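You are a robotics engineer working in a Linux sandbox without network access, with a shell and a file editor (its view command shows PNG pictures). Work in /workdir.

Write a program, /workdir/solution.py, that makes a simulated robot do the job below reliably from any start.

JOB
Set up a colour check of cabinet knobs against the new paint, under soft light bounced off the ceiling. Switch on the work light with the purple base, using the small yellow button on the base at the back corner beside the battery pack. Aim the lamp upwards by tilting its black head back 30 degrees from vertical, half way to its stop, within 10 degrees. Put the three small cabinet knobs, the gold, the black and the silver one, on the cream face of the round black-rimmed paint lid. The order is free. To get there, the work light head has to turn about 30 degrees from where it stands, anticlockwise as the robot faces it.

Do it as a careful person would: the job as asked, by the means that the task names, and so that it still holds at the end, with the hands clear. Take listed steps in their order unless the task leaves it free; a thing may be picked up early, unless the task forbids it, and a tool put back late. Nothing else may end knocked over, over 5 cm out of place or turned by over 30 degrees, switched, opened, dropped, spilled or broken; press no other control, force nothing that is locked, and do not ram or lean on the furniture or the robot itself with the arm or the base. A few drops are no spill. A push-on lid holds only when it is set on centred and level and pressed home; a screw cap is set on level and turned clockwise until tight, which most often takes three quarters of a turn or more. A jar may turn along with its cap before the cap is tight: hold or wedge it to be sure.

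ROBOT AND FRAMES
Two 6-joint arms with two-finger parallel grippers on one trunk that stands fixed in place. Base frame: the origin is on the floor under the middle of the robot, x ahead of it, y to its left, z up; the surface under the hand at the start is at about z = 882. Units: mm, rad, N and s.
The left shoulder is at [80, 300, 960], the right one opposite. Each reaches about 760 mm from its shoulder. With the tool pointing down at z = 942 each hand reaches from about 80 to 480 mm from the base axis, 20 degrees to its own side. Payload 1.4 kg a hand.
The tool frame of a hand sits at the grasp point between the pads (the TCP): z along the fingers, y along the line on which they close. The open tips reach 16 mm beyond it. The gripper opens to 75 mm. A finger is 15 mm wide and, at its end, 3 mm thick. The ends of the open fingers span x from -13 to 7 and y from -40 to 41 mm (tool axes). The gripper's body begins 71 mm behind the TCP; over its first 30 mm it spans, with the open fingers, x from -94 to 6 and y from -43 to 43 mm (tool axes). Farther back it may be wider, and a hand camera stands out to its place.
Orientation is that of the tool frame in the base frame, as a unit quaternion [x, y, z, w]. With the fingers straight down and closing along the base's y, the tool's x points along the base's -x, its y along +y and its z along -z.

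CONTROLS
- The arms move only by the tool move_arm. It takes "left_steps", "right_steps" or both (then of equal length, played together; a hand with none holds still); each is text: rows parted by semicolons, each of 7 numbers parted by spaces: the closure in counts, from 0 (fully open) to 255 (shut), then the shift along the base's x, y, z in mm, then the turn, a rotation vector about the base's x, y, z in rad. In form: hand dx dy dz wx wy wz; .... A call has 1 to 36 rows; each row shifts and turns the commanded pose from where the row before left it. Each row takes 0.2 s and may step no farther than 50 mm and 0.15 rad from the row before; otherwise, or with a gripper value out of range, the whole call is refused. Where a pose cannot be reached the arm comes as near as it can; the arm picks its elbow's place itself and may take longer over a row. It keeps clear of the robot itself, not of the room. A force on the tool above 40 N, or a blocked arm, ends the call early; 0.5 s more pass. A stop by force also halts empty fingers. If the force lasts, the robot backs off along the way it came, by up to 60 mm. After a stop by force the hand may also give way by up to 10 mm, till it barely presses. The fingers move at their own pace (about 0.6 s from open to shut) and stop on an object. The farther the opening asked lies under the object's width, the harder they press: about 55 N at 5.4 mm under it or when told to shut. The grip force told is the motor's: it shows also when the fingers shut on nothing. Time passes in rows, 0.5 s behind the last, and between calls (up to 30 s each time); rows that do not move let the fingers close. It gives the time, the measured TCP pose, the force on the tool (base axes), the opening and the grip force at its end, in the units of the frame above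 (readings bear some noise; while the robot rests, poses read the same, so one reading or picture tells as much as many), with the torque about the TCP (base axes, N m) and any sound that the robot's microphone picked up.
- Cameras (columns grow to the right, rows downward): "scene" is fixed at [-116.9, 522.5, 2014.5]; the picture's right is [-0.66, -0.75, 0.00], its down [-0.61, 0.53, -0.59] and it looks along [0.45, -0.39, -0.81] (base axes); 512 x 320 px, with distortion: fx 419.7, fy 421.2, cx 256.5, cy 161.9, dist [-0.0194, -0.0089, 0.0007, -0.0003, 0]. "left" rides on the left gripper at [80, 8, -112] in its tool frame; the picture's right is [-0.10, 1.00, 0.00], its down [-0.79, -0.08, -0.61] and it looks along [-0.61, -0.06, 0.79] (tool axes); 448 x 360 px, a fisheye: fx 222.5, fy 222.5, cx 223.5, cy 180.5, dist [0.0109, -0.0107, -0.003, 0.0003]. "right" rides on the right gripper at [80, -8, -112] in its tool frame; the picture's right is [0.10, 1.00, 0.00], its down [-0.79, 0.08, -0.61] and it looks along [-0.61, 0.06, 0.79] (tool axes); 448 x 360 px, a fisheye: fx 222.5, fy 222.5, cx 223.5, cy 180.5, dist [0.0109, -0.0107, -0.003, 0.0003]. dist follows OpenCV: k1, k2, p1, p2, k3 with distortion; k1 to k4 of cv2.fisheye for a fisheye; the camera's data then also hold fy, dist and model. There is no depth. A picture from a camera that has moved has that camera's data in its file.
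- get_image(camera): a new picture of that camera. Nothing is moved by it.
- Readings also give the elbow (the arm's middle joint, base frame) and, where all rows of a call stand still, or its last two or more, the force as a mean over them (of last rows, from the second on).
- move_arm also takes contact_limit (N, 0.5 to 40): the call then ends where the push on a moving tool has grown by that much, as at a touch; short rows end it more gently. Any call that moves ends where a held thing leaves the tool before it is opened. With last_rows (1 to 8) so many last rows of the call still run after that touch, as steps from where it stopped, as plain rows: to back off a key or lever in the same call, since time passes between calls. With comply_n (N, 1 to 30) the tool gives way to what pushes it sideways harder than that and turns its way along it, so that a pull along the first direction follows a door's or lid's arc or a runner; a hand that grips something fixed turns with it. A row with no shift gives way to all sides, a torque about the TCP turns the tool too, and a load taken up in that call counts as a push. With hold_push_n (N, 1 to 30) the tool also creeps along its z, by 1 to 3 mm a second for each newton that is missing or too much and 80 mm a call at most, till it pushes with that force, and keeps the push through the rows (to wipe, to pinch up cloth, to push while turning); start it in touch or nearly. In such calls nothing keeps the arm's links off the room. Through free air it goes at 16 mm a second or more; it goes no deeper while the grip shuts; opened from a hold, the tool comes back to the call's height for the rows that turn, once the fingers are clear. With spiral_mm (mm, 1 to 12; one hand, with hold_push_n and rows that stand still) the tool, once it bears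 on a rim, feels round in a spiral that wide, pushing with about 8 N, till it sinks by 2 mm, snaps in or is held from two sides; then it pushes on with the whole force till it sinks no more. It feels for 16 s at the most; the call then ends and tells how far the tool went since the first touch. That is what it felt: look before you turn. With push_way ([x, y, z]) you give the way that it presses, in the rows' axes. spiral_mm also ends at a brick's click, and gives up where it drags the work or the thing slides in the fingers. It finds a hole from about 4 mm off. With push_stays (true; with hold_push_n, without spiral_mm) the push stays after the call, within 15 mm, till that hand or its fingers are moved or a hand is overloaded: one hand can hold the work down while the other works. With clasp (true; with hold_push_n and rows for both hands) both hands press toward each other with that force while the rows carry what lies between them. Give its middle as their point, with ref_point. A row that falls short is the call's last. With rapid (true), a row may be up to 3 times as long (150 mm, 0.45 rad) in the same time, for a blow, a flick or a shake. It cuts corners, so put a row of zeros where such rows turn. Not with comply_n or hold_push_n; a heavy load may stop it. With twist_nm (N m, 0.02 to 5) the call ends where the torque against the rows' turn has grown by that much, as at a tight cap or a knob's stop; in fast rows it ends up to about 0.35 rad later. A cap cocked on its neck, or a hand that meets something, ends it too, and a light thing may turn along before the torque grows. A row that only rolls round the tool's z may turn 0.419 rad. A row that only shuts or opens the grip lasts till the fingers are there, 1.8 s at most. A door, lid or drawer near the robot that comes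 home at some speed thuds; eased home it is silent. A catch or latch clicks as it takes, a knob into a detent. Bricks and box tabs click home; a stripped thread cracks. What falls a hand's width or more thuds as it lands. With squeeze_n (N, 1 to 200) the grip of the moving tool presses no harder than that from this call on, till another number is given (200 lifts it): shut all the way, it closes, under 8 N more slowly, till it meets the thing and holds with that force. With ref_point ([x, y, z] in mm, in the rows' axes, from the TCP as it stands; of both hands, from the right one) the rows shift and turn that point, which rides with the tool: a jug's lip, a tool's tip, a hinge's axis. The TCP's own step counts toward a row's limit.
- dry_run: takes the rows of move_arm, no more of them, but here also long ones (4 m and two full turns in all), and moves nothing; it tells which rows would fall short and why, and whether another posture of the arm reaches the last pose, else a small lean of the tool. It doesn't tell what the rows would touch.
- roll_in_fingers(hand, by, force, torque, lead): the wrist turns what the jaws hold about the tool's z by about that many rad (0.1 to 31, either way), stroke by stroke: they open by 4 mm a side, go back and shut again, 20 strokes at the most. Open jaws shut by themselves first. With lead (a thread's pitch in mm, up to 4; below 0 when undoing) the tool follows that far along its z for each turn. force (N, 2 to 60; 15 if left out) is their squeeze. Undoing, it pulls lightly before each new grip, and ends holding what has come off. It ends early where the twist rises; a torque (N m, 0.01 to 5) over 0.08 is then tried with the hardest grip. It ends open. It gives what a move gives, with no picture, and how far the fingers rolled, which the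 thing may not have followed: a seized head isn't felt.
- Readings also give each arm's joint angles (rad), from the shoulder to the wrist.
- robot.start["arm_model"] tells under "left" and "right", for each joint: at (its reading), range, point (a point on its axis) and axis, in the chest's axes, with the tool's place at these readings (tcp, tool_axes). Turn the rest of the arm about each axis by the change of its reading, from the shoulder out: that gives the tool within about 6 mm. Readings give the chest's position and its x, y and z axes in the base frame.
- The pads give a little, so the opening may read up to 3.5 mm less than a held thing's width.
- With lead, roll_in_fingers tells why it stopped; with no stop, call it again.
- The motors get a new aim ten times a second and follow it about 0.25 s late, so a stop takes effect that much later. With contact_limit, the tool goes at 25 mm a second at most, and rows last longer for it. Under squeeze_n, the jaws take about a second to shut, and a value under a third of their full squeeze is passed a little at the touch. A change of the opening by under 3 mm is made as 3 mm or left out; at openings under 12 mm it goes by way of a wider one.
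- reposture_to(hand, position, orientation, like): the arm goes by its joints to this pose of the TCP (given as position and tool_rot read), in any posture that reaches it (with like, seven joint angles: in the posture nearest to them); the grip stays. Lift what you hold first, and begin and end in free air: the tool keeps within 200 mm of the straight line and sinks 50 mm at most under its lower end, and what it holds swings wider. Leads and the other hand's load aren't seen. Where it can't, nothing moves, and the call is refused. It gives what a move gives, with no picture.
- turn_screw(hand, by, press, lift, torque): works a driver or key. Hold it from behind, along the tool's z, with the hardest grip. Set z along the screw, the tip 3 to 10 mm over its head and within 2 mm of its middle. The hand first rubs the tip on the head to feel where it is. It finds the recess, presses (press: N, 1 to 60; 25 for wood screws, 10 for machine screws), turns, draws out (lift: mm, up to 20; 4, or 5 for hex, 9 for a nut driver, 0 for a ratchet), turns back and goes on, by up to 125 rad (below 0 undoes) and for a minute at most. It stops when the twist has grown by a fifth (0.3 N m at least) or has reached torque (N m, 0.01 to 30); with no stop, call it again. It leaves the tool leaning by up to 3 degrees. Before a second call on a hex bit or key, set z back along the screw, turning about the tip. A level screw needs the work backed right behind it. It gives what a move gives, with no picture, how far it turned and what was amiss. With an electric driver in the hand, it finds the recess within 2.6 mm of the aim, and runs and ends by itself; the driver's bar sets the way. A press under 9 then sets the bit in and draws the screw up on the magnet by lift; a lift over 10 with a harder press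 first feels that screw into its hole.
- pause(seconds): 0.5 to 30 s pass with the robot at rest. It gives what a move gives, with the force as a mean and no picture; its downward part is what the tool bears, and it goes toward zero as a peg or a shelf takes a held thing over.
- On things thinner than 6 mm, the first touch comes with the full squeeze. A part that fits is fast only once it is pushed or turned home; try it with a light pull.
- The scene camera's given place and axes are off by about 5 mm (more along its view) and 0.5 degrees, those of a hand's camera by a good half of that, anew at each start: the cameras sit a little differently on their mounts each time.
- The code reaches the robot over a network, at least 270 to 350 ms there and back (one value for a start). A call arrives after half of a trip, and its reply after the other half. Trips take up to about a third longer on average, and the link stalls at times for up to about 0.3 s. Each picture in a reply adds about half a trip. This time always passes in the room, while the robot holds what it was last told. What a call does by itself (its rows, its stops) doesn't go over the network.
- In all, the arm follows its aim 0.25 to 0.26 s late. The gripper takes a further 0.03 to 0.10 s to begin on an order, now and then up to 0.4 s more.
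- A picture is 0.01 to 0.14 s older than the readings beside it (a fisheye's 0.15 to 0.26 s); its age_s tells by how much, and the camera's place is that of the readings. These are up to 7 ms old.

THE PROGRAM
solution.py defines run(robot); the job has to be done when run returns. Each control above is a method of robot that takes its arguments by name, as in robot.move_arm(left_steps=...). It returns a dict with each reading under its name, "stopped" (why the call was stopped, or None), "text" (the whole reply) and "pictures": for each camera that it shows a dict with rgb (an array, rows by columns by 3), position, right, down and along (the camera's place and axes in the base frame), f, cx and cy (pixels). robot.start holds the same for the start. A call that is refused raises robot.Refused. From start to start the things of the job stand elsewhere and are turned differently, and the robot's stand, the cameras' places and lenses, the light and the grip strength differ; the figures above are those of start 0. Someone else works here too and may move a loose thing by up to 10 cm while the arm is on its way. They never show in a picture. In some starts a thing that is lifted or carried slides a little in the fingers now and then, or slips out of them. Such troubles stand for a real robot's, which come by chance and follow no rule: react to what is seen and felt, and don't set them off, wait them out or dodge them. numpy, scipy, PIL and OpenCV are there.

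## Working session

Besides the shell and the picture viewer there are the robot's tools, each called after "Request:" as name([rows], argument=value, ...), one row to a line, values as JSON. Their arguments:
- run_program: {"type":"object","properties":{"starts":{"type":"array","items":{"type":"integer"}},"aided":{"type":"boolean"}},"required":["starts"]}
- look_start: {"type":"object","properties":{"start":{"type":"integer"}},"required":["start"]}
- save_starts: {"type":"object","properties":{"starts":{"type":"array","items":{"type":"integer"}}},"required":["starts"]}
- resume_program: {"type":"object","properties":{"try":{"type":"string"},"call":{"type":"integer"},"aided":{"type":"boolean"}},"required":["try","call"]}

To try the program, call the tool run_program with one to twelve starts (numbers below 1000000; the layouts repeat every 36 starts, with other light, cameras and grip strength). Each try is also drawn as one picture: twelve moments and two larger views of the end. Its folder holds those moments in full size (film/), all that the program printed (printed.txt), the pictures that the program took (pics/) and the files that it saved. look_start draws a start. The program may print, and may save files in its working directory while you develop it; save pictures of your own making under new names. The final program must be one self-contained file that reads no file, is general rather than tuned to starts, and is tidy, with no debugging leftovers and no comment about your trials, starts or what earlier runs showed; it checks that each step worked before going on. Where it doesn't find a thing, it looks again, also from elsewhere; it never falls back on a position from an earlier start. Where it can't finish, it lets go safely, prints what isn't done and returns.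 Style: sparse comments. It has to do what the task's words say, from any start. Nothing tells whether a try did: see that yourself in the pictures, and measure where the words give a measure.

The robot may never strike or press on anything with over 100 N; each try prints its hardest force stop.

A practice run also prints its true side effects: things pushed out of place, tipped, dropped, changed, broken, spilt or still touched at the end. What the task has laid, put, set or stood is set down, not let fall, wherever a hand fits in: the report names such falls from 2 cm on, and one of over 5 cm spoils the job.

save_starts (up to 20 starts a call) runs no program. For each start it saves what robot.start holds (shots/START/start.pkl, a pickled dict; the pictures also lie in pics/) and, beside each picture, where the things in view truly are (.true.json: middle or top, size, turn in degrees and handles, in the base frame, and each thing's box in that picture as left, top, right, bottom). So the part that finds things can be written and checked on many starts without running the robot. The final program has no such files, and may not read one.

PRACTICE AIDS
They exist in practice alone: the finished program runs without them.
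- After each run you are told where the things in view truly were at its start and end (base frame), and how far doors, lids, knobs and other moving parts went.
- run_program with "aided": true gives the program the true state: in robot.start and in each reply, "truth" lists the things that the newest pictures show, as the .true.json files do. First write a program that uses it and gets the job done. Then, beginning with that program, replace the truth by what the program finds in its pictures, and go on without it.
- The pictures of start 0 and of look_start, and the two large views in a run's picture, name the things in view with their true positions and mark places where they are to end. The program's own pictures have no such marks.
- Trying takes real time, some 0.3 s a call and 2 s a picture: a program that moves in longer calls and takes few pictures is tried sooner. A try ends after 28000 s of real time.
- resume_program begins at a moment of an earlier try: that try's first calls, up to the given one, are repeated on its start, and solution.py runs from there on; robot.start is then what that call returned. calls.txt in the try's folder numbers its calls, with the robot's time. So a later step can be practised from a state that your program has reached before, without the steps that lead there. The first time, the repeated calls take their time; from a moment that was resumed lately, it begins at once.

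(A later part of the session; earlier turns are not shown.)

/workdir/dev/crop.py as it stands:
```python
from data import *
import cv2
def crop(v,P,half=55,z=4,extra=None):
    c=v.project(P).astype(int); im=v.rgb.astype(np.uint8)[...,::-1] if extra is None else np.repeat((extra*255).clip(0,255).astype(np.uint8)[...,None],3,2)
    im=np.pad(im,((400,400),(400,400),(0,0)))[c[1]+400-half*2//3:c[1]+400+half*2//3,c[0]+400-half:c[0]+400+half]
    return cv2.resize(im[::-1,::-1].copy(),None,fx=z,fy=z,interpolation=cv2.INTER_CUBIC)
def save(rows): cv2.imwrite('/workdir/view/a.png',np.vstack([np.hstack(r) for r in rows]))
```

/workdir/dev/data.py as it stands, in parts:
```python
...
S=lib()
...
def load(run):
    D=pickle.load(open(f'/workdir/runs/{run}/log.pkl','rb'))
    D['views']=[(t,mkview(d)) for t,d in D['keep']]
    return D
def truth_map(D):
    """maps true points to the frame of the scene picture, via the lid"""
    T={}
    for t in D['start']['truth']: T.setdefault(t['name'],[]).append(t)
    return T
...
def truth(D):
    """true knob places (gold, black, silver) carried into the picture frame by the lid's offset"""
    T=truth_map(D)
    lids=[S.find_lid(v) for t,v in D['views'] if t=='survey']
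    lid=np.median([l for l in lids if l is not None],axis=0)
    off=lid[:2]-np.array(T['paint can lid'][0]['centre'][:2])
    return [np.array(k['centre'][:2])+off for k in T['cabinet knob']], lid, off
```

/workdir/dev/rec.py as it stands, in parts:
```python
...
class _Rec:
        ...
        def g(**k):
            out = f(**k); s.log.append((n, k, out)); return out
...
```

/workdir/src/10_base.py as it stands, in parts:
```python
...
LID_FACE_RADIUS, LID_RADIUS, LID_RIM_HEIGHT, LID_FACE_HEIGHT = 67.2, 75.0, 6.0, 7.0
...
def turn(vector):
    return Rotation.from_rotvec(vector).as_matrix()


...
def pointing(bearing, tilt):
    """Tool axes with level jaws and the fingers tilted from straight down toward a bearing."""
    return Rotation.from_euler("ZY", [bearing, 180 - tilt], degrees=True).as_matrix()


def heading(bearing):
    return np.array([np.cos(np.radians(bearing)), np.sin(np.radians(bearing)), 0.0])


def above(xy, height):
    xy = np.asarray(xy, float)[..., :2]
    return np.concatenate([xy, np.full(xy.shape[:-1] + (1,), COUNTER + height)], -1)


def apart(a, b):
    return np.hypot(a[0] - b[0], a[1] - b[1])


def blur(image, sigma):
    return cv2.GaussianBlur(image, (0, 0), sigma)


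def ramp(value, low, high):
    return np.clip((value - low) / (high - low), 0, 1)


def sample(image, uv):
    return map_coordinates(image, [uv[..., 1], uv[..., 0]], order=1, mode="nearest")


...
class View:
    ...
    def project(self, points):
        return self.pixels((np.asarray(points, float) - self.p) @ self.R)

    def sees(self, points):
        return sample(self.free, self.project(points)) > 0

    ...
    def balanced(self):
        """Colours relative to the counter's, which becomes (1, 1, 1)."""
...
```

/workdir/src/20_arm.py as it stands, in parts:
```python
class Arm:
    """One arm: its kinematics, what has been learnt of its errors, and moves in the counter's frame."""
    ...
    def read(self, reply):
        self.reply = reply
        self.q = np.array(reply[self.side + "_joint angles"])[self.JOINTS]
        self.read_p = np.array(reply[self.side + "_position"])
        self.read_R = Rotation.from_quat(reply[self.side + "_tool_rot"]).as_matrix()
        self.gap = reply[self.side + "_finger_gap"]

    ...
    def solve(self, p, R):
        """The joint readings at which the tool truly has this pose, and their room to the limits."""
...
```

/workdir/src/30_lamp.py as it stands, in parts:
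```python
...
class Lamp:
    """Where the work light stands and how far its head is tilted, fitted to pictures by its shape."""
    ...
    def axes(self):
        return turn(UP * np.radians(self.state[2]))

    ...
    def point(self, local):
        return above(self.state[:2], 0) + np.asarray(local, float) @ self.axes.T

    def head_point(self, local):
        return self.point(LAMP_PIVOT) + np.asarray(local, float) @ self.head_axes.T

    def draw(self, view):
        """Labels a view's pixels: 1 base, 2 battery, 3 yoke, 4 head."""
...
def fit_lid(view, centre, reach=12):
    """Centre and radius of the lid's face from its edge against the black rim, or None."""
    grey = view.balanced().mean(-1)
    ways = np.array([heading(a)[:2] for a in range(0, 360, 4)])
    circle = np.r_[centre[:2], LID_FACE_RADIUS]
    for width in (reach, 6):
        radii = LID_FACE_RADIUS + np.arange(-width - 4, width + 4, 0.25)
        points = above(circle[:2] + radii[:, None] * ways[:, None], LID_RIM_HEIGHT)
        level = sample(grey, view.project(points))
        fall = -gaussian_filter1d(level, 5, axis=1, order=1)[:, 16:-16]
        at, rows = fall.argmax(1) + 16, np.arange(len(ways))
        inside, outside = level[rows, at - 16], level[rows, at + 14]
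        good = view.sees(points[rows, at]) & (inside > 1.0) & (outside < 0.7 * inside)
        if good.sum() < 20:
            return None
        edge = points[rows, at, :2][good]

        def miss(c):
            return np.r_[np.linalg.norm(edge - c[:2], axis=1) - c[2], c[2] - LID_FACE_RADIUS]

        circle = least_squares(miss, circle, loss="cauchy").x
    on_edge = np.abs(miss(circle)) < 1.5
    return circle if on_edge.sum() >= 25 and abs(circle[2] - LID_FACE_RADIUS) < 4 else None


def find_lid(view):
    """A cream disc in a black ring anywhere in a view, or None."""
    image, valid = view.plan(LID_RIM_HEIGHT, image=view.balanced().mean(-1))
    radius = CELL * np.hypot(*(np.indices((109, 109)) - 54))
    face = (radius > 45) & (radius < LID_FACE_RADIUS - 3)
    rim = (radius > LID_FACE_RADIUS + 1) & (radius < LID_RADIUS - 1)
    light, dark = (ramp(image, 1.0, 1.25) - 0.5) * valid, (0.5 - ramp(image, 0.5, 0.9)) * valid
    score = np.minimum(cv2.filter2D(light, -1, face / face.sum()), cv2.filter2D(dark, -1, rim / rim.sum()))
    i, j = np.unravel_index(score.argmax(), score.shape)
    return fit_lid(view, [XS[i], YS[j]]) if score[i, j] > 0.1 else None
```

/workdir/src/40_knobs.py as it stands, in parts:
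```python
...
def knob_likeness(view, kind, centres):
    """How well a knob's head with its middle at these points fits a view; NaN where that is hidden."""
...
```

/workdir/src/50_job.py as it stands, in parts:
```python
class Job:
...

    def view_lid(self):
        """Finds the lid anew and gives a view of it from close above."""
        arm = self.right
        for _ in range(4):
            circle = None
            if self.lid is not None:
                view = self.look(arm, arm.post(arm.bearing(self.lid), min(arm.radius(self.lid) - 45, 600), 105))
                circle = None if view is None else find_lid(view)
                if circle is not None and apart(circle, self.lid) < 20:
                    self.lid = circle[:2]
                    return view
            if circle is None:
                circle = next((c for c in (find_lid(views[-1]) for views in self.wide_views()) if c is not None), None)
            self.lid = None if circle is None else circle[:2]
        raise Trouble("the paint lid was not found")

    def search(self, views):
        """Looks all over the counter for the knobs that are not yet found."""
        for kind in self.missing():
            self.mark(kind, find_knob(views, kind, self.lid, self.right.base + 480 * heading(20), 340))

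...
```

```bash
cd /workdir; for s in 0 1 2 3 4 6; do echo == $s; grep -v "down \|rest\|gripped\|sprang\|hold miss\|calibrate" runs/010_start$s/notes.txt | sed 's/\[[^]]*9[34][0-9.]*\]//' | cut -c1-110 | tr '\n' ';' | sed 's/  */ /g' | cut -c1-2600; echo; done
```

```text
== 0
19 find gold 4 0.77;19 find black 4 0.84;19 find silver 4 0.63;25 find silver 1 0.68;28 find silver 1 0.67;31 pick silver tilt 42 aside 10 miss [-1.7 -0.6 -3.5];34 gap 28.90;38 carry 16 [-0.6 0.4 65.7] 28.90;49 let go [612.4 -46.4 953.1];54 find silver 1 0.44;58 find gold 1 0.83;58 find black 1 0.86;58 stock [623.3 -74.8] silver [-5. 31.] gold [-108. 82.] black [-215. 123.];63 find gold 1 0.91;66 find gold 1 0.86;69 pick gold tilt 42 aside 0 miss [-1.6 -0.1 -1.2];72 gap 29.10;76 carry 16 [-0.4 -1.1 65.8] 29.10;86 let go [630.1 -90.5 950.2];91 find gold 1 0.83;91 find silver 1 0.48;95 find black 1 0.87;95 stock [623.6 -75. ] gold [ 11. -10.] silver [-5. 32.] black [-215. 124.];101 find black 1 0.91;104 find black 1 0.84;107 pick black tilt 34 aside 0 miss [-0.5 0.2 -1.1];110 gap 28.90;114 carry 16 [-0.5 0.1 66.2] 28.90;124 let go [586.1 -81.9 954.6];129 find gold 1 0.81;129 find black 1 0.72;129 find silver 1 0.44;129 stock [623.4 -74.8] gold [ 12. -10.] black [-31. -2.] silver [-7. 30.];136 lamp [561. 178.5 -46.3 9.8];143 head 68 [559. 176.5 -46.3 2. ];159 head 68 [559.2 178.8 -44.6 31.2];176 lamp [559.8 179.5 -44.6 27. ];182 button [1.9 0.3 0. ];185 button [0. 0.5 0. ];189 press [-0.6 -0.3 8.1] [-3.6 -0.7 -1.6] False;190 press [0.4 1. 8.3] [ 1.5 -0.6 2.1] False;191 press [1. 0.2 1. ] [5.5 1.3 3.7] False;192 press [0.8 0.4 0.5] [8.1 2. 4. ] True;

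== 1
19 find gold 4 0.86;19 find black 4 0.83;19 find silver 4 0.73;25 find gold 1 0.93;28 find gold 1 0.92;31 pick gold tilt 42 aside 0 miss [ 1.4 -0.2 0. ];34 gap 29.30;38 carry 16 [-0.4 0.1 65.8] 29.20;48 let go [637.2 -40.7 950.5];53 find gold 1 0.89;57 find black 1 0.88;57 find silver 1 0.77;57 stock [656.7 -66.2] gold [-16. 29.] black [-242. 166.] silver [-201. -56.];62 find silver 1 0.84;65 find silver 1 0.77;68 pick silver tilt 42 aside 0 miss [ 0.1 0.4 -0. ];71 gap 29.10;75 carry 16 [-0.1 -1.1 66.1] 29.10;85 let go [656.6 -82.9 953.3];90 find gold 1 0.89;90 find silver 1 0.35;94 find black 1 0.88;94 stock [657. -66.4] gold [-17. 28.] silver [ 0. -18.] black [-242. 166.];100 find black 1 0.77;103 find black 1 0.84;106 pick black tilt 34 aside 0 miss [-0.3 0.2 -1.6];109 gap 29.30;113 carry 34 [ 0.4 -0.4 66.6] 29.10;123 let go [614. -87.9 950.2];128 find gold 1 0.87;128 find black 1 0.82;128 find silver 1 0.39;128 stock [657.2 -66.7] gold [-17. 30.] black [-42. -20.] silver [ 2. -18.];135 lamp [582. 136. -47.2 0. ];142 head 62 [580. 136.5 -45.9 1.2];157 head 62 [580.2 137. -45.2 31. ];174 lamp [582.2 137.2 -44.2 26.8];180 button [-1.6 2. 0. ];183 button [-2.5 1.9 0. ];187 press [-0.4 -0.5 5. ] [ 4. -0.1 1.5] False;188 press [ 0. -0.1 2.7] [4.2 0.3 1.4] False;189 press [ 0.1 -0. 1.8] [5.2 0.7 3.1] False;190 press [ 0.2 -0.3 -0.1] [4.1 0.3 2.7] True;

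== 2
19 find gold 4 0.88;19 find black 4 0.87;19 find silver 4 0.75;25 find gold 1 0.94;28 find gold 1 0.91;31 pick gold tilt 42 aside 0 miss [ 0.3 -0.6 0.5];34 gap 29.20;38 carry 16 [-0.3 0.1 65.9] 29.20;48 let go ;53 find gold 1 0.88;57 find black 1 0.91;57 find silver 1 0.83;57 stock [ 630.4 -109.4] gold [-2. 29.] black [-202. 106.] silver [-215. -9.];62 find silver 1 0.85;65 find silver 1 0.72;68 pick silver tilt 42 aside 0 miss [ 0.8 0.3 -0. ];71 gap 29.00;75 carry 16 [-0.6 -0.3 65.7] 29.00;85 let go [ 635.9 -126.9 947. ];90 find gold 1 0.89;90 find silver 1 0.34;94 find black 1 0.92;94 stock [ 630.8 -109.4] gold [-3. 29.] silver [ 6. -18.] black [-203. 106.];100 find black 1 0.91;103 find black 1 0.87;106 pick black tilt 34 aside 0 miss [-2.6 0.1 -2.8];109 gap 28.80;113 carry 16 [-0.8 0.5 66.4] 28.80;124 let go [ 589. -113.1 950.6];187 lamp [568. 144. -46.5 8. ];194 head 64 [ 5.66e+02 1.45e+02 -4.50e+01 2.00e-01];210 head 66 [566.2 145. -45. 32.8];227 lamp [566.2 146. -45. 27. ];233 button [3. 0. 0.];236 button [ 2.7 -0.3 0. ];240 press [ 0.2 -0.2 6.2] [ 0.3 -0.2 0.7] False;241 press [0.4 0. 3.5] [2.5 1.1 1.7] False;242 press [0.4 0.1 2.2] [4.3 1.3 3.5] False;243 press [0.5 0.1 0.9] [3.2 0.6 3.7] True;

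== 3
19 find gold 4 0.87;19 find black 4 0.80;19 find silver 4 0.79;25 find silver 1 0.82;28 find silver 1 0.62;31 pick silver tilt 39 aside 0 miss [0.9 1. 1.7];35 gap 28.90;39 carry 16 [-0.3 -0.6 66.1] 28.90;50 let go ;55 find silver 1 0.32;59 find gold 1 0.90;59 find black 1 0.65;59 stock [ 634.6 -190.8] silver [ 4. 36.] gold [-120. 49.] black [-211. 107.];65 find gold 1 0.95;68 find gold 1 0.92;71 pick gold tilt 39 aside 0 miss [-3.8 -0.3 -4.2];74 gap 28.90;78 carry 16 [-1.2 0.2 66.1] 28.90;87 let go [ 641.1 -206.7 953.1];92 find gold 1 0.88;92 find silver 1 0.39;96 find black 1 0.68;96 stock [ 635. -191.1] gold [ 10. -14.] silver [ 2. 36.] black [-211. 111.];101 find black 1 0.85;104 find black 1 0.87;107 pick black tilt 34 aside 0 miss [ 0.6 0. -0.2];110 gap 29.00;114 carry 16 [-0.7 1.3 66.5] 29.00;124 let go ;187 lamp [572.5 64.5 -46.9 4. ];194 head 62 [571. 63.5 -45.4 1.5];209 head 62 [571.2 63.5 -45.4 29. ];226 lamp [571.2 65.8 -45.4 29. ];232 button [ 3. -0. 0.];235 button [2.2 0.3 0. ];239 press [-0.1 -0.1 4.9] [ 9.5 -0.9 2.5] False;240 press [0.6 0.4 3.4] [ 5.9 -0.6 2.4] False;241 press [0.5 0.4 1.4] [ 5.8 -1.9 2.6] True;

== 4
20 find gold 4 0.85;20 find black 4 0.81;20 find silver 4 0.77;26 find gold 1 0.93;29 find gold 1 0.90;32 pick gold tilt 38 aside 0 miss [-1.2 0. -2. ];35 gap 28.80;39 carry 16 [-0.2 -0.4 66.1] 28.80;49 let go [627.1 -92.1 959.1];54 find gold 1 0.86;58 find black 1 0.83;58 find silver 1 0.81;58 stock [ 633.6 -124.3] gold [ 3. 35.] black [-214. 65.] silver [-181. 8.];63 find silver 1 0.83;66 find silver 1 0.80;69 pick silver tilt 38 aside 0 miss [-0.1 -0.1 -0.1];72 gap 29.20;76 carry 16 [-0.8 -0.3 66. ] 29.20;86 let go [ 639.2 -139.8 945. ];91 find gold 1 0.87;91 find silver 1 0.29;95 find black 1 0.86;101 find silver 3 0.22;104 find silver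 4 0.30;107 find silver 4 0.30;110 find silver 4 0.37;113 find silver 4 0.25;113 stock [ 633.7 -124.5] gold [ 2. 35.] black [-214. 66.];118 find black 1 0.96;121 find black 1 0.94;124 pick black tilt 37 aside 0 miss [0.2 0.1 0.5];127 gap 29.00;131 carry 16 [-0.9 -0.5 66. ] 29.00;141 let go [ 640.7 -138.5 952.6];146 find gold 1 0.87;146 find black 1 0.74;146 find silver 1 0.03;156 find silver 3 0.21;159 find silver 4 0.32;162 find silver 4 0.32;165 find silver 4 0.32;168 find silver 4 0.22;168 stock [ 633.9 -124.5] gold [ 2. 34.] black [ 9. -14.];174 lamp [572. 129. -47.1 6.8];181 head 62 [569.8 128. -46.3 1.5];197 head 62 [570.8 130. -44.4 34. ];214 lamp [571.8 130.2 -45. 27.2];

== 6
19 find gold 4 0.91;19 find black 4 0.76;19 find silver 4 0.73;25 find gold 1 0.96;28 find gold 1 0.93;31 pick gold tilt 40 aside 0 miss [ 1.2 -0.1 0.5];34 gap 29.10;38 carry 16 [-1.1 0.3 65.6] 29.10;48 let go ;53 find gold 1 0.90;57 find black 1 0.68;57 find silver 1 0.79;57 stock [ 642. -176.1] gold [ 1. 34.] black [-227. 66.] silver [-213. 3.];62 find silver 1 0.81;65 find silver 1 0.77;68 pick silver tilt 39 aside 0 miss [-0.8 0.1 -0. ];71 gap 29.00;75 carry 16 [-0.8 -0.4 66. ] 29.00;88 let go [ 649.6 -192.4 953.6];93 find gold 1 0.88;93 find silver 1 0.36;97 find black 1 0.72;97 stock [ 642.2 -176.2] gold [ 2. 34.] silver [ 6. -18.] black [-226. 67.];102 find black 1 0.95;105 find black 1 0.94;108 pick black tilt 34 aside 0 miss [-0.1 -0.1 -0.5];111 gap 29.30;115 carry 16 [-0.4 1. 66.6] 29.30;127 let go ;203 lamp [577. 76.8 -46.1 -3. ];210 head 62 [ 5.75e+02 7.78e+01 -4.46e+01 5.00e-01];227 head 62 [575. 78. -43.9 33. ];244 lamp [575.2 79.8 -44.2 27. ];250 button [3.8 0.3 0. ];253 button [3.3 0.3 0. ];257 press [-0. 0.8 1.4] [ 6. -0.4 1.3] False;258 press [0.6 0. 1.1] [6.1 0.5 3.8] True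;
```

```bash
cd /workdir/dev; cat > lidviews.py <<'P'
from crop import *
rows=[]
for run in sys.argv[1:]:
    D=load(run); T=truth_map(D)
    lid=np.median([l for l in (S.find_lid(v) for t,v in D['views'] if t=='survey') if l is not None],axis=0)
    r=[]
    for t,v in D['views']:
        if t.startswith('view_lid'):
            im=crop(v,S.above(lid,10),90,2); c=S.find_lid(v)
            cv2.putText(im,f'{run[9:]} {v.call} '+('none' if c is None else str(np.round(c-lid,1))),(5,20),0,0.6,(0,0,255),2); r.append(im)
    r=r[:4]
    while len(r)<4: r.append(r[0]*0)
    rows.append(r)
save(rows)
P
python3 lidviews.py 010_start{0,1,2,3,4,6}
```

```text
(no output)
```

View /workdir/view/a.png

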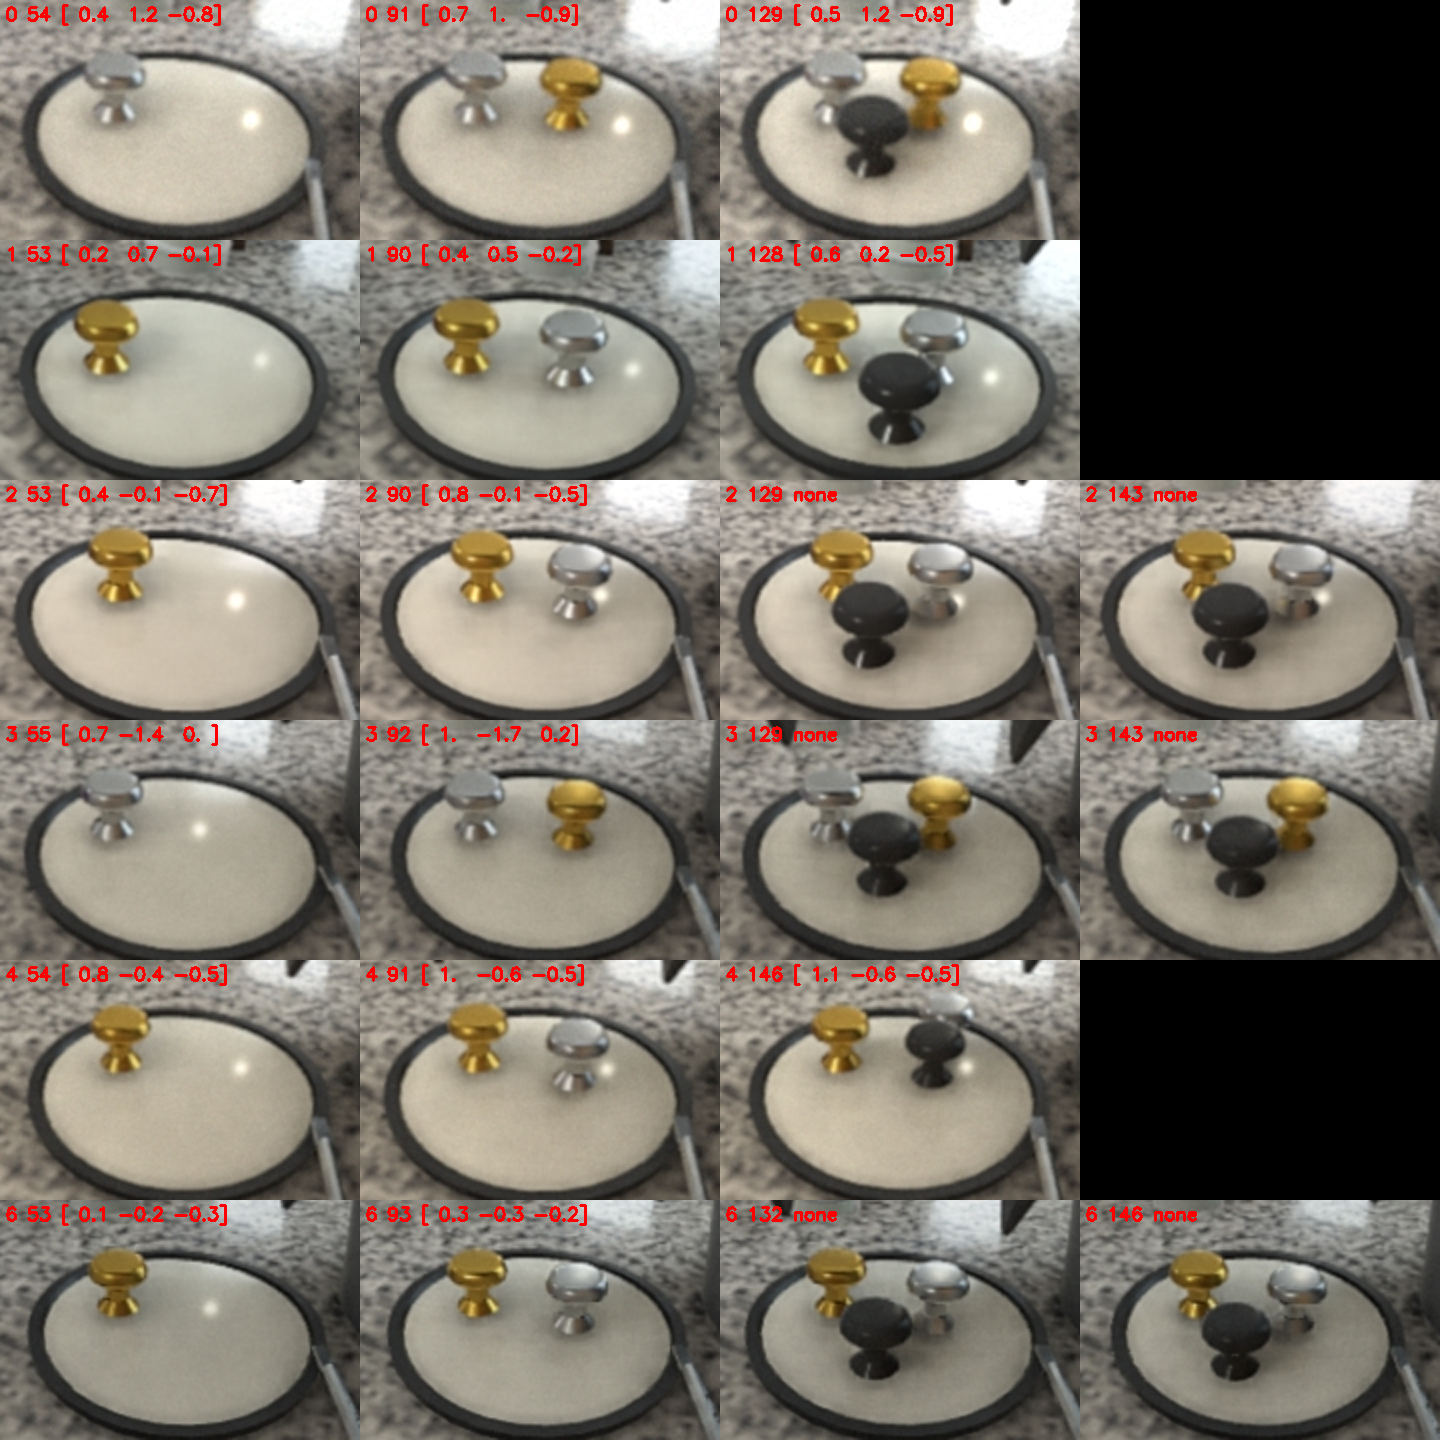

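```bash
cd /workdir/dev; cat > t27.py <<'P'
from crop import *
np.set_printoptions(precision=2,suppress=True,linewidth=200)
rows=[]
for run in [f'010_start{i}' for i in (0,1,2,3,4,6)]:
    D=load(run)
    lid=np.median([l for l in (S.find_lid(v) for t,v in D['views'] if t=='survey') if l is not None],axis=0)
    V=[v for t,v in D['views'] if t.startswith('view_lid')]
    r=[]
    for v in V[1:3]:
        c=S.fit_lid(v,lid)
        pts=S.above(np.array([lid[:2]+q*S.heading(a)[:2] for q in (40,50,58) for a in range(0,360,10)]),7)
        uv=v.project(pts); cream=np.median(np.stack([S.sample(v.rgb[...,k],uv) for k in range(3)],-1),0)
        col=S.blur(v.rgb/cream.astype(np.float32),0.7); level=col.mean(-1)
        steel=S.blur((col[...,2]-col[...,0])/(level+0.1),0.7)
        b=v.balanced(); uvb=np.median(np.stack([S.sample(b[...,k],uv) for k in range(3)],-1),0)
        print(run,c is not None and c-lid,cream,uvb)
        r+=[crop(v,S.above(lid,10),90,2,extra=steel*4+0.2),crop(v,S.above(lid,10),90,2,extra=level*0.8)]
    rows.append(r)
save(rows)
P
python3 t27.py
```

```text
010_start0 [ 0.74  0.97 -0.9 ] [197.52 189.14 171.03] [1.3  1.29 1.24]
010_start0 [ 0.55  1.19 -0.87] [200.6  192.6  173.34] [1.23 1.22 1.17]
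010_start1 [ 0.4   0.54 -0.17] [178.88 178.88 163.68] [1.33 1.35 1.32]
010_start1 [ 0.63  0.24 -0.51] [175.26 174.04 160.02] [1.25 1.25 1.23]
010_start2 [ 0.77 -0.05 -0.53] [193.27 182.75 165.56] [1.23 1.22 1.18]
010_start2 [ 0.64 -0.13 -0.58] [175.82 165.58 148.81] [1.12 1.11 1.07]
010_start3 [ 1.   -1.69  0.21] [165.21 156.83 140.44] [1.23 1.21 1.16]
010_start3 [ 0.79 -1.5   0.02] [148.56 141.61 126.4 ] [1.11 1.1  1.05]
010_start4 [ 0.94 -0.67 -0.55] [177.66 168.51 150.5 ] [1.23 1.23 1.2 ]
010_start4 [ 1.13 -0.6  -0.52] [178.64 169.07 149.66] [1.23 1.23 1.19]
010_start6 [ 0.32 -0.31 -0.18] [158.07 154.67 140.52] [1.23 1.23 1.18]
010_start6 [ 0.5  -0.27 -0.21] [137.07 134.23 120.58] [1.11 1.11 1.06]
```

View /workdir/view/a.png

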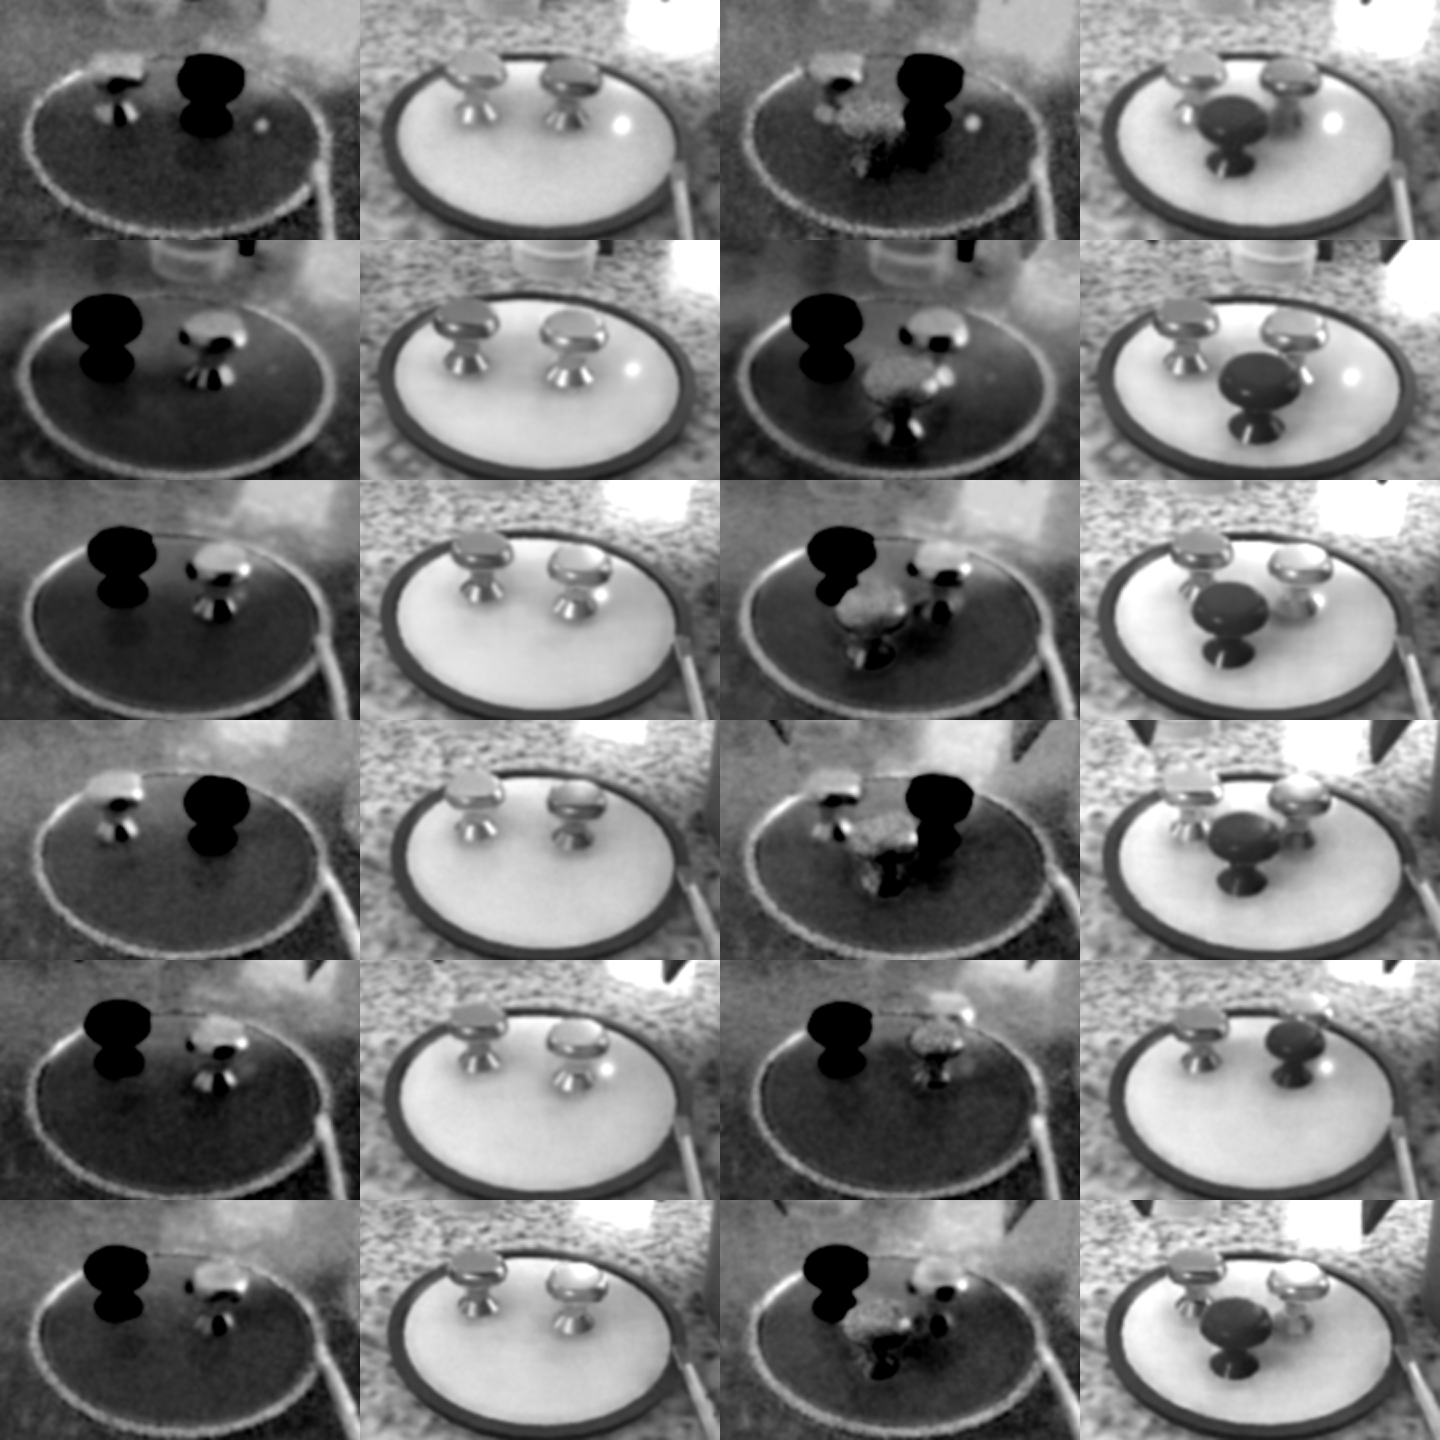

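```bash
cd /workdir/dev; cat > t28.py <<'P'
from crop import *
import itertools
np.set_printoptions(precision=2,suppress=True,linewidth=220)
END={0:(626,-42),1:(648,-87),2:(640,-140),3:(633,-137),4:(640,-138),6:(640,-189)}
cases=[]
for s,end in END.items():
    D=load(f'010_start{s}'); K,lid,off=truth(D)
    notes=open(f'/workdir/runs/010_start{s}/notes.txt').read().split('\n')
    t0=int([n for n in notes if 'pick silver' in n][0].split()[0])
    for t,v in D['views']:
        if t=='view_lid' and v.call<135:
            cases.append((s,v,lid,S.above(np.array(end)+off,29.5) if v.call>t0 else None))
def evalu(f):
    tr=[];fa=[];er=[]
    for s,v,lid,p in cases:
        st=np.arange(-60,61,3.); g=np.array(list(itertools.product(st,st))); g=S.above(g[np.hypot(*g.T)<=58]+lid[:2],29.5)
        sc=np.nan_to_num(f(v,g,lid))
        if p is None: fa.append(sc.max())
        else:
            d=S.apart(g.T,p); tr.append(sc[d<10].max()); fa.append(sc[d>22].max()); er.append(d[d<10][sc[d<10].argmax()])
    print('true',np.array(tr),'\n false',np.array(fa),'\n err',np.round(er))
if __name__=='__main__':
    evalu(lambda v,g,lid:S.knob_likeness(v,'silver',g))
    def mk(lo,hi):
        def f(v,g,lid):
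            pts=S.above(np.array([lid[:2]+q*S.heading(a)[:2] for q in (40,50,58) for a in range(0,360,10)]),7)
            uv=v.project(pts); cream=np.median(np.stack([S.sample(v.rgb[...,k],uv) for k in range(3)],-1),0)
            col=S.blur(v.rgb/cream.astype(np.float32),0.7); level=col.mean(-1)
            steel=S.blur((col[...,2]-col[...,0])/(level+0.1),0.7)
            v.tints={'silver':S.ramp(steel,lo,hi)*S.ramp(level,0.45,0.6)}
            return S.knob_likeness(v,'silver',g)
        return f
    for lo,hi in((0.05,0.12),(0.08,0.14)): evalu(mk(lo,hi))
P
python3 t28.py; grep -n "range" -A12 <<< "$(python3 -c "
import pickle;m=pickle.load(open('/workdir/shots/0/start.pkl','rb'))['arm_model']['right'];print('range',m['range'])")"
```

```text
true [0.42 0.47 0.42 0.33 0.38 0.33 0.09 0.3  0.37 0.32 0.28 0.32 0.06] 
 false [0.1  0.08 0.01 0.03 0.07 0.08 0.1  0.03 0.11 0.11 0.1  0.08 0.03 0.04 0.07 0.03 0.05] 
 err [7. 3. 3. 1. 4. 1. 4. 5. 5. 5. 4. 1. 1.]
true [0.58 0.65 0.58 0.47 0.51 0.42 0.13 0.45 0.35 0.4  0.4  0.4  0.03] 
 false [0.13 0.11 0.03 0.07 0.14 0.15 0.12 0.05 0.16 0.13 0.11 0.09 0.09 0.08 0.12 0.09 0.11] 
 err [7. 3. 3. 1. 1. 1. 4. 5. 5. 8. 4. 4. 1.]
true [0.51 0.57 0.48 0.31 0.35 0.36 0.14 0.42 0.63 0.52 0.39 0.36 0.11] 
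 false [0.11 0.1  0.02 0.05 0.1  0.15 0.12 0.07 0.22 0.18 0.13 0.13 0.05 0.07 0.12 0.11 0.14] 
 err [3. 3. 3. 4. 4. 1. 4. 8. 5. 5. 4. 1. 1.]
1:range [[-2.58309, 3.01942], [-1.53589, 2.05949], [0.0, 0.0], [0.03491, 3.05433], [-1.53589, 1.53589], [0.03491, 3.10669], [-2.05949, 2.05949]]
```

```bash
cd /workdir/dev; grep calibrate ../runs/010_start*/notes.txt | sed 's/.*start//' ; cat > t29.py <<'P'
from data import *
np.set_printoptions(precision=2,suppress=True,linewidth=220)
class R: pass
r=R(); r.start=pickle.load(open('/workdir/shots/0/start.pkl','rb'))
a=S.Arm(r,'left')
print(a.low,a.high)
for y in (280,180,130,80,30,-70,-170):
    lamp=S.Lamp(570,y,-45); b=lamp.point(S.LAMP_BUTTON)
    for tilt in (30,36,42,50,58):
        Rr=S.turn(-lamp.axes[:,0]*np.radians(14))@S.pointing(-45,tilt)
        tip=Rr@[5,0,16]
        out=[]
        for h in (85,0):
            q,m=a.solve(b-tip+h*S.UP,Rr); out.append((q,round(float(m),2)))
        print(y,tilt,*out[0],*out[1])
P
python3 t29.py
```

```text
0/notes.txt:19 calibrate 4 [ 1.1 0.2 -0.1 0.8 3.6 1.5] [-6.2 -2.1 2.7] [ 3.8 1. -1.7]
0/notes.txt:176 calibrate 4 [-0.3 1. -0.4 5.9 -1.1 -0.5] [9.7 4.4 0.9] [-0.9 0.8 0.6]
1/notes.txt:19 calibrate 4 [ 0.2 0.7 -0.8 3.3 1.7 -0. ] [22.5 8.3 -3.5] [-2.6 2. 0.2]
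1/notes.txt:174 calibrate 4 [ 0.3 1. -0.1 4.3 0.4 0.5] [25.8 15.7 4.8] [-1.3 -2.5 5.5]
2/notes.txt:19 calibrate 4 [-0.3 -0.1 -1.3 -2.1 -0.5 -1.5] [-11.8 17.4 -5.7] [0.2 4.3 3.4]
2/notes.txt:227 calibrate 4 [ 0.1 0.2 0.2 -0.1 1.8 -0.5] [-8.3 14.2 5.5] [-0.5 1.3 -1.2]
3/notes.txt:19 calibrate 4 [-0.7 0.3 0. -2.5 0.9 1.3] [-17. -8.8 5.4] [4.9 3.9 0.7]
3/notes.txt:226 calibrate 4 [ 1. 0.3 0.1 1.2 2.1 -2. ] [ 5.5 -10.9 2. ] [2.6 1. 0.2]
4/notes.txt:20 calibrate 4 [-0.2 0.2 -0.1 2.5 0.9 1.1] [ 9. 3.4 -3.5] [-0.4 -0.8 -1.4]
4/notes.txt:214 calibrate 4 [ 0.2 0.1 -0.7 -4. 0.6 0.3] [-20.1 2.7 1.8] [0.4 1.3 0.2]
6/notes.txt:19 calibrate 4 [-0.3 0.3 -0.3 -2.7 -2.4 -4.4] [-5.8 -6.9 3.2] [ 3.7 0.7 -5.5]
6/notes.txt:244 calibrate 4 [ 0.3 -0.1 -0.1 -1.7 3. -0.9] [-6.9 -5.8 2.3] [ 0.9 -2.2 -1.6]
[-2.58 -1.54  0.24 -1.54  0.03 -2.06] [3.02 2.06 3.05 1.54 3.11 2.06]
280 30 None -1.0 None -1.0
280 36 None -1.0 None -1.0
280 42 None -1.0 [-0.32  0.9   0.66  1.38  0.83 -0.93] 0.15
280 50 None -1.0 [-0.36  0.76  0.98  1.13  0.71 -0.9 ] 0.41
280 58 [-0.39  0.72  0.77  1.27  0.59 -0.84] 0.27 [-0.39  0.66  1.21  0.89  0.59 -0.84] 0.55
180 30 None -1.0 [-0.06  1.01  0.4   1.52  1.03 -0.72] 0.01
180 36 None -1.0 [-0.08  0.8   0.83  1.24  0.96 -0.7 ] 0.3
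180 42 None -1.0 [-0.11  0.68  1.06  1.03  0.88 -0.67] 0.5
180 50 [-0.15  0.61  0.9   1.14  0.79 -0.61] 0.39 [-0.15  0.56  1.32  0.77  0.79 -0.61] 0.75
180 58 [-0.18  0.47  1.21  0.83  0.69 -0.52] 0.66 [-0.18  0.48  1.53  0.49  0.69 -0.52] 0.66
130 30 None -1.0 [ 0.05  0.93  0.55  1.39  1.06 -0.6 ] 0.14
130 36 None -1.0 [ 0.02  0.75  0.91  1.13  0.99 -0.58] 0.41
130 42 [-0.    0.79  0.53  1.38  0.93 -0.54] 0.16 [-0.    0.64  1.14  0.92  0.93 -0.54] 0.62
130 50 [-0.03  0.55  1.01  1.    0.84 -0.48] 0.54 [-0.03  0.52  1.39  0.64  0.84 -0.48] 0.81
130 58 [-0.06  0.41  1.31  0.68  0.77 -0.39] 0.73 [-0.06  0.44  1.61  0.36  0.77 -0.39] 0.73
80 30 None -1.0 [ 0.15  0.94  0.54  1.34  1.09 -0.49] 0.19
80 36 None -1.0 [ 0.13  0.75  0.92  1.06  1.03 -0.46] 0.48
80 42 [ 0.11  0.75  0.6   1.27  0.98 -0.43] 0.27 [ 0.11  0.63  1.16  0.83  0.98 -0.43] 0.7
80 50 [ 0.08  0.53  1.06  0.9   0.91 -0.36] 0.64 [ 0.08  0.51  1.43  0.55  0.91 -0.36] 0.87
80 58 [ 0.05  0.39  1.36  0.58  0.85 -0.27] 0.81 [ 0.05  0.43  1.65  0.25  0.85 -0.27] 0.81
30 30 None -1.0 [ 0.24  1.05  0.33  1.4   1.12 -0.39] 0.09
30 36 None -1.0 [ 0.23  0.78  0.87  1.02  1.07 -0.36] 0.51
30 42 [ 0.21  0.79  0.56  1.23  1.03 -0.32] 0.31 [ 0.21  0.65  1.14  0.78  1.03 -0.32] 0.76
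30 50 [ 0.19  0.54  1.05  0.83  0.98 -0.25] 0.71 [ 0.19  0.52  1.42  0.48  0.98 -0.25] 0.94
30 58 [ 0.17  0.4   1.36  0.51  0.93 -0.17] 0.9 [ 0.17  0.44  1.64  0.18  0.93 -0.17] 0.9
-70 30 None -1.0 None -1.0
-70 36 None -1.0 [ 0.42  1.01  0.47  1.12  1.17 -0.17] 0.23
-70 42 None -1.0 [ 0.41  0.78  0.93  0.77  1.14 -0.14] 0.69
-70 50 [ 0.4   0.67  0.86  0.81  1.12 -0.08] 0.62 [ 0.4   0.63  1.27  0.44  1.12 -0.08] 1.03
-70 58 [ 0.39  0.51  1.22  0.45  1.11 -0.02] 0.98 [ 0.39  0.53  1.52  0.13  1.11 -0.02] 1.07
-170 30 None -1.0 None -1.0
-170 36 None -1.0 None -1.0
-170 42 None -1.0 None -1.0
-170 50 None -1.0 [0.57 0.86 0.89 0.54 1.25 0.05] 0.65
-170 58 [0.57 0.74 0.86 0.54 1.26 0.09] 0.62 [0.57 0.72 1.23 0.19 1.26 0.09] 0.99
```

```bash
cd /workdir/dev; cat > t30.py <<'P'
from crop import *
import re
np.set_printoptions(precision=2,suppress=True,linewidth=220)
rows=[];r=[]
for run in sys.argv[1:]:
    D=load(run)
    n=[l for l in open(f'/workdir/runs/{run}/notes.txt') if ' lamp [' in l][-1]
    lamp=S.Lamp(*map(float,re.search(r'\[(.*)\]',n).group(1).split())); lamp.state[3]=30
    for t,v in D['views']:
        if t.startswith('switch_on'):
            face=lamp.head_point([(14,y,z) for y in range(-30,31,10) for z in range(-25,26,10)])
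            ring=lamp.head_point([(0,-51,z) for z in range(-30,31,5)]+[(0,y,45) for y in range(-40,41,5)])
            g=v.rgb.min(-1); lab=lamp.draw(v)
            cnt=(v.rgb/v.balanced())[100,100].mean()
            print(run,t,'face',np.percentile(S.sample(g,v.project(face)),[10,50,90]),'head',np.percentile(g[lab==4],[5,25,50,75]),g[lab==4].mean(),'counter',cnt)
            r.append(crop(v,lamp.head_point([0,0,-20]),90,2))
            if len(r)==4: rows.append(r); r=[]
if r: rows.append(r+[r[0]*0]*(4-len(r)))
save(rows)
P
python3 t30.py 010_start{0,1,2,3,6}
```

```text
010_start0 switch_on face [ 46.54 200.63 227.66] head [ 32.    51.    97.   208.25] 121.061966 counter 137.79626
010_start0 switch_on face [215.97 253.59 254.77] head [116. 183. 251. 254.] 216.97116 counter 160.2417
010_start1 switch_on face [ 37.93  69.32 158.24] head [23. 34. 60. 71.] 68.693146 counter 131.53252
010_start1 switch_on face [ 66.61 102.36 190.52] head [ 35.  51.  80. 126.] 99.180046 counter 134.15414
010_start2 switch_on face [ 34.34 233.93 247.59] head [ 29.   47.   85.5 235. ] 124.27054 counter 149.06313
010_start2 switch_on face [216.55 254.29 255.  ] head [ 98.   163.25 236.   254.  ] 207.24248 counter 154.21004
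010_start3 switch_on face [166.84 194.64 201.34] head [ 29.  53. 117. 194.] 121.9946 counter 129.02821
010_start3 switch_on face [226.58 230.79 231.89] head [ 76. 128. 209. 230.] 179.85414 counter 130.36519
010_start6 switch_on face [157.02 177.66 185.65] head [ 23.  41.  89. 178.] 105.247475 counter 113.781334
010_start6 switch_on face [229.63 231.97 233.27] head [ 78. 136. 212. 232.] 182.76683 counter 130.40912/workdir/dev/t30.py:14: RuntimeWarning: invalid value encountered in divide
  cnt=(v.rgb/v.balanced())[100,100].mean()
```

View /workdir/view/a.png

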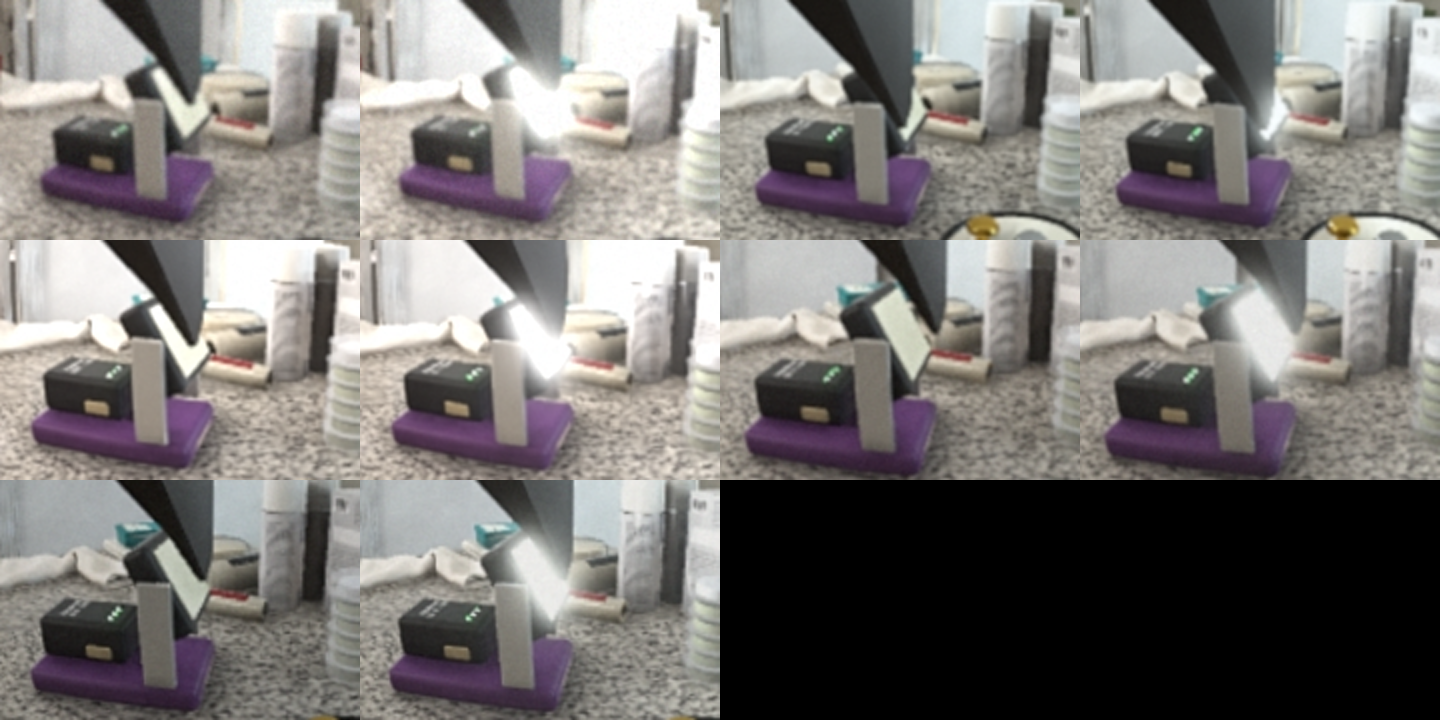

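```bash
cd /workdir; python3 - <<'P'
def sub(path, old, new, count=1):
    s=open(path).read()
    assert old in s, (path, old)
    open(path,'w').write(s.replace(old,new,count))
sub('src/30_lamp.py','''        good = view.sees(points[rows, at]) & (inside > 1.0) & (outside < 0.7 * inside)
''','''        seen = view.sees(points[rows, at])
        good = seen & (inside > 0.85) & (outside < 0.65 * inside)
''')
sub('src/30_lamp.py','''    on_edge = np.abs(miss(circle)) < 1.5
    return circle if on_edge.sum() >= 25 and abs(circle[2] - LID_FACE_RADIUS) < 4 else None
''','''    on_edge = (np.abs(miss(circle)) < 1.5).sum()
    STAT.append((on_edge, seen.sum()))
    return circle if on_edge >= max(25, 0.45 * seen.sum()) and abs(circle[2] - LID_FACE_RADIUS) < 4 else None
''')
sub('src/30_lamp.py','ramp(image, 1.0, 1.25)','ramp(image, 0.7, 1.1)')
P
cd dev; cat > t31.py <<'P'
from data import *
np.set_printoptions(precision=2,suppress=True,linewidth=220)
S.STAT=[]; rng=np.random.default_rng(0); tr={}; fa=[]; fl={}
for run in [f'010_start{i}' for i in (0,1,2,3,4,6)]+['009_start0','009_start5']:
    D=load(run)
    lid=np.median([l for l in (S.find_lid(v) for t,v in D['views'][:5] if t=='survey') if l is not None],axis=0)
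    for t,v in D['views']:
        if t in('view_lid','carry','survey','wide_views'):
            S.STAT.clear(); c=S.fit_lid(v,lid); tr.setdefault(t,[]).append(S.STAT[0] if S.STAT else (0,1))
            c=S.find_lid(v); fl.setdefault(t,[]).append(-1 if c is None else S.apart(c,lid))
            for k in range(3):
                S.STAT.clear(); q=lid[:2]+S.heading(rng.uniform(0,360))[:2]*rng.uniform(25,130); c=S.fit_lid(v,q)
                if S.STAT and (c is None or S.apart(c,lid)>4): fa.append(S.STAT[0]+(c is not None,))
for t,a in tr.items():
    a=np.array(a); f=np.array(fl[t]); print(t,len(a),np.sort(a[:,0]/a[:,1])[:8],np.sort(a[:,0])[:8],'find none',(f<0).sum(),'max',np.sort(f)[-4:])
a=np.array(fa); print('false',len(a),np.sort(a[:,0]/a[:,1])[-8:],np.sort(a[:,0])[-8:],a[:,2].sum())
P
python3 t31.py
```

```text
survey 70 [0.65 0.68 0.69 0.69 0.76 0.77 0.77 0.79] [30 31 33 33 33 40 41 41] find none 3 max [2.13 2.25 2.3  2.61]
carry 23 [0.69 0.7  0.76 0.76 0.76 0.78 0.83 0.83] [42 43 44 52 56 60 61 62] find none 1 max [1.19 1.21 1.22 1.58]
view_lid 27 [0.8  0.82 0.82 0.82 0.83 0.83 0.83 0.83] [72 74 74 74 75 75 75 75] find none 0 max [1.54 1.68 1.68 1.97]
wide_views 65 [0.76 0.77 0.79 0.79 0.8  0.81 0.81 0.82] [26 26 26 43 43 44 45 45] find none 1 max [0.87 0.88 0.96 1.64]
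false 38 [0.14 0.14 0.15 0.16 0.16 0.21 0.21 0.26] [13 13 13 14 14 16 16 19] 0
```

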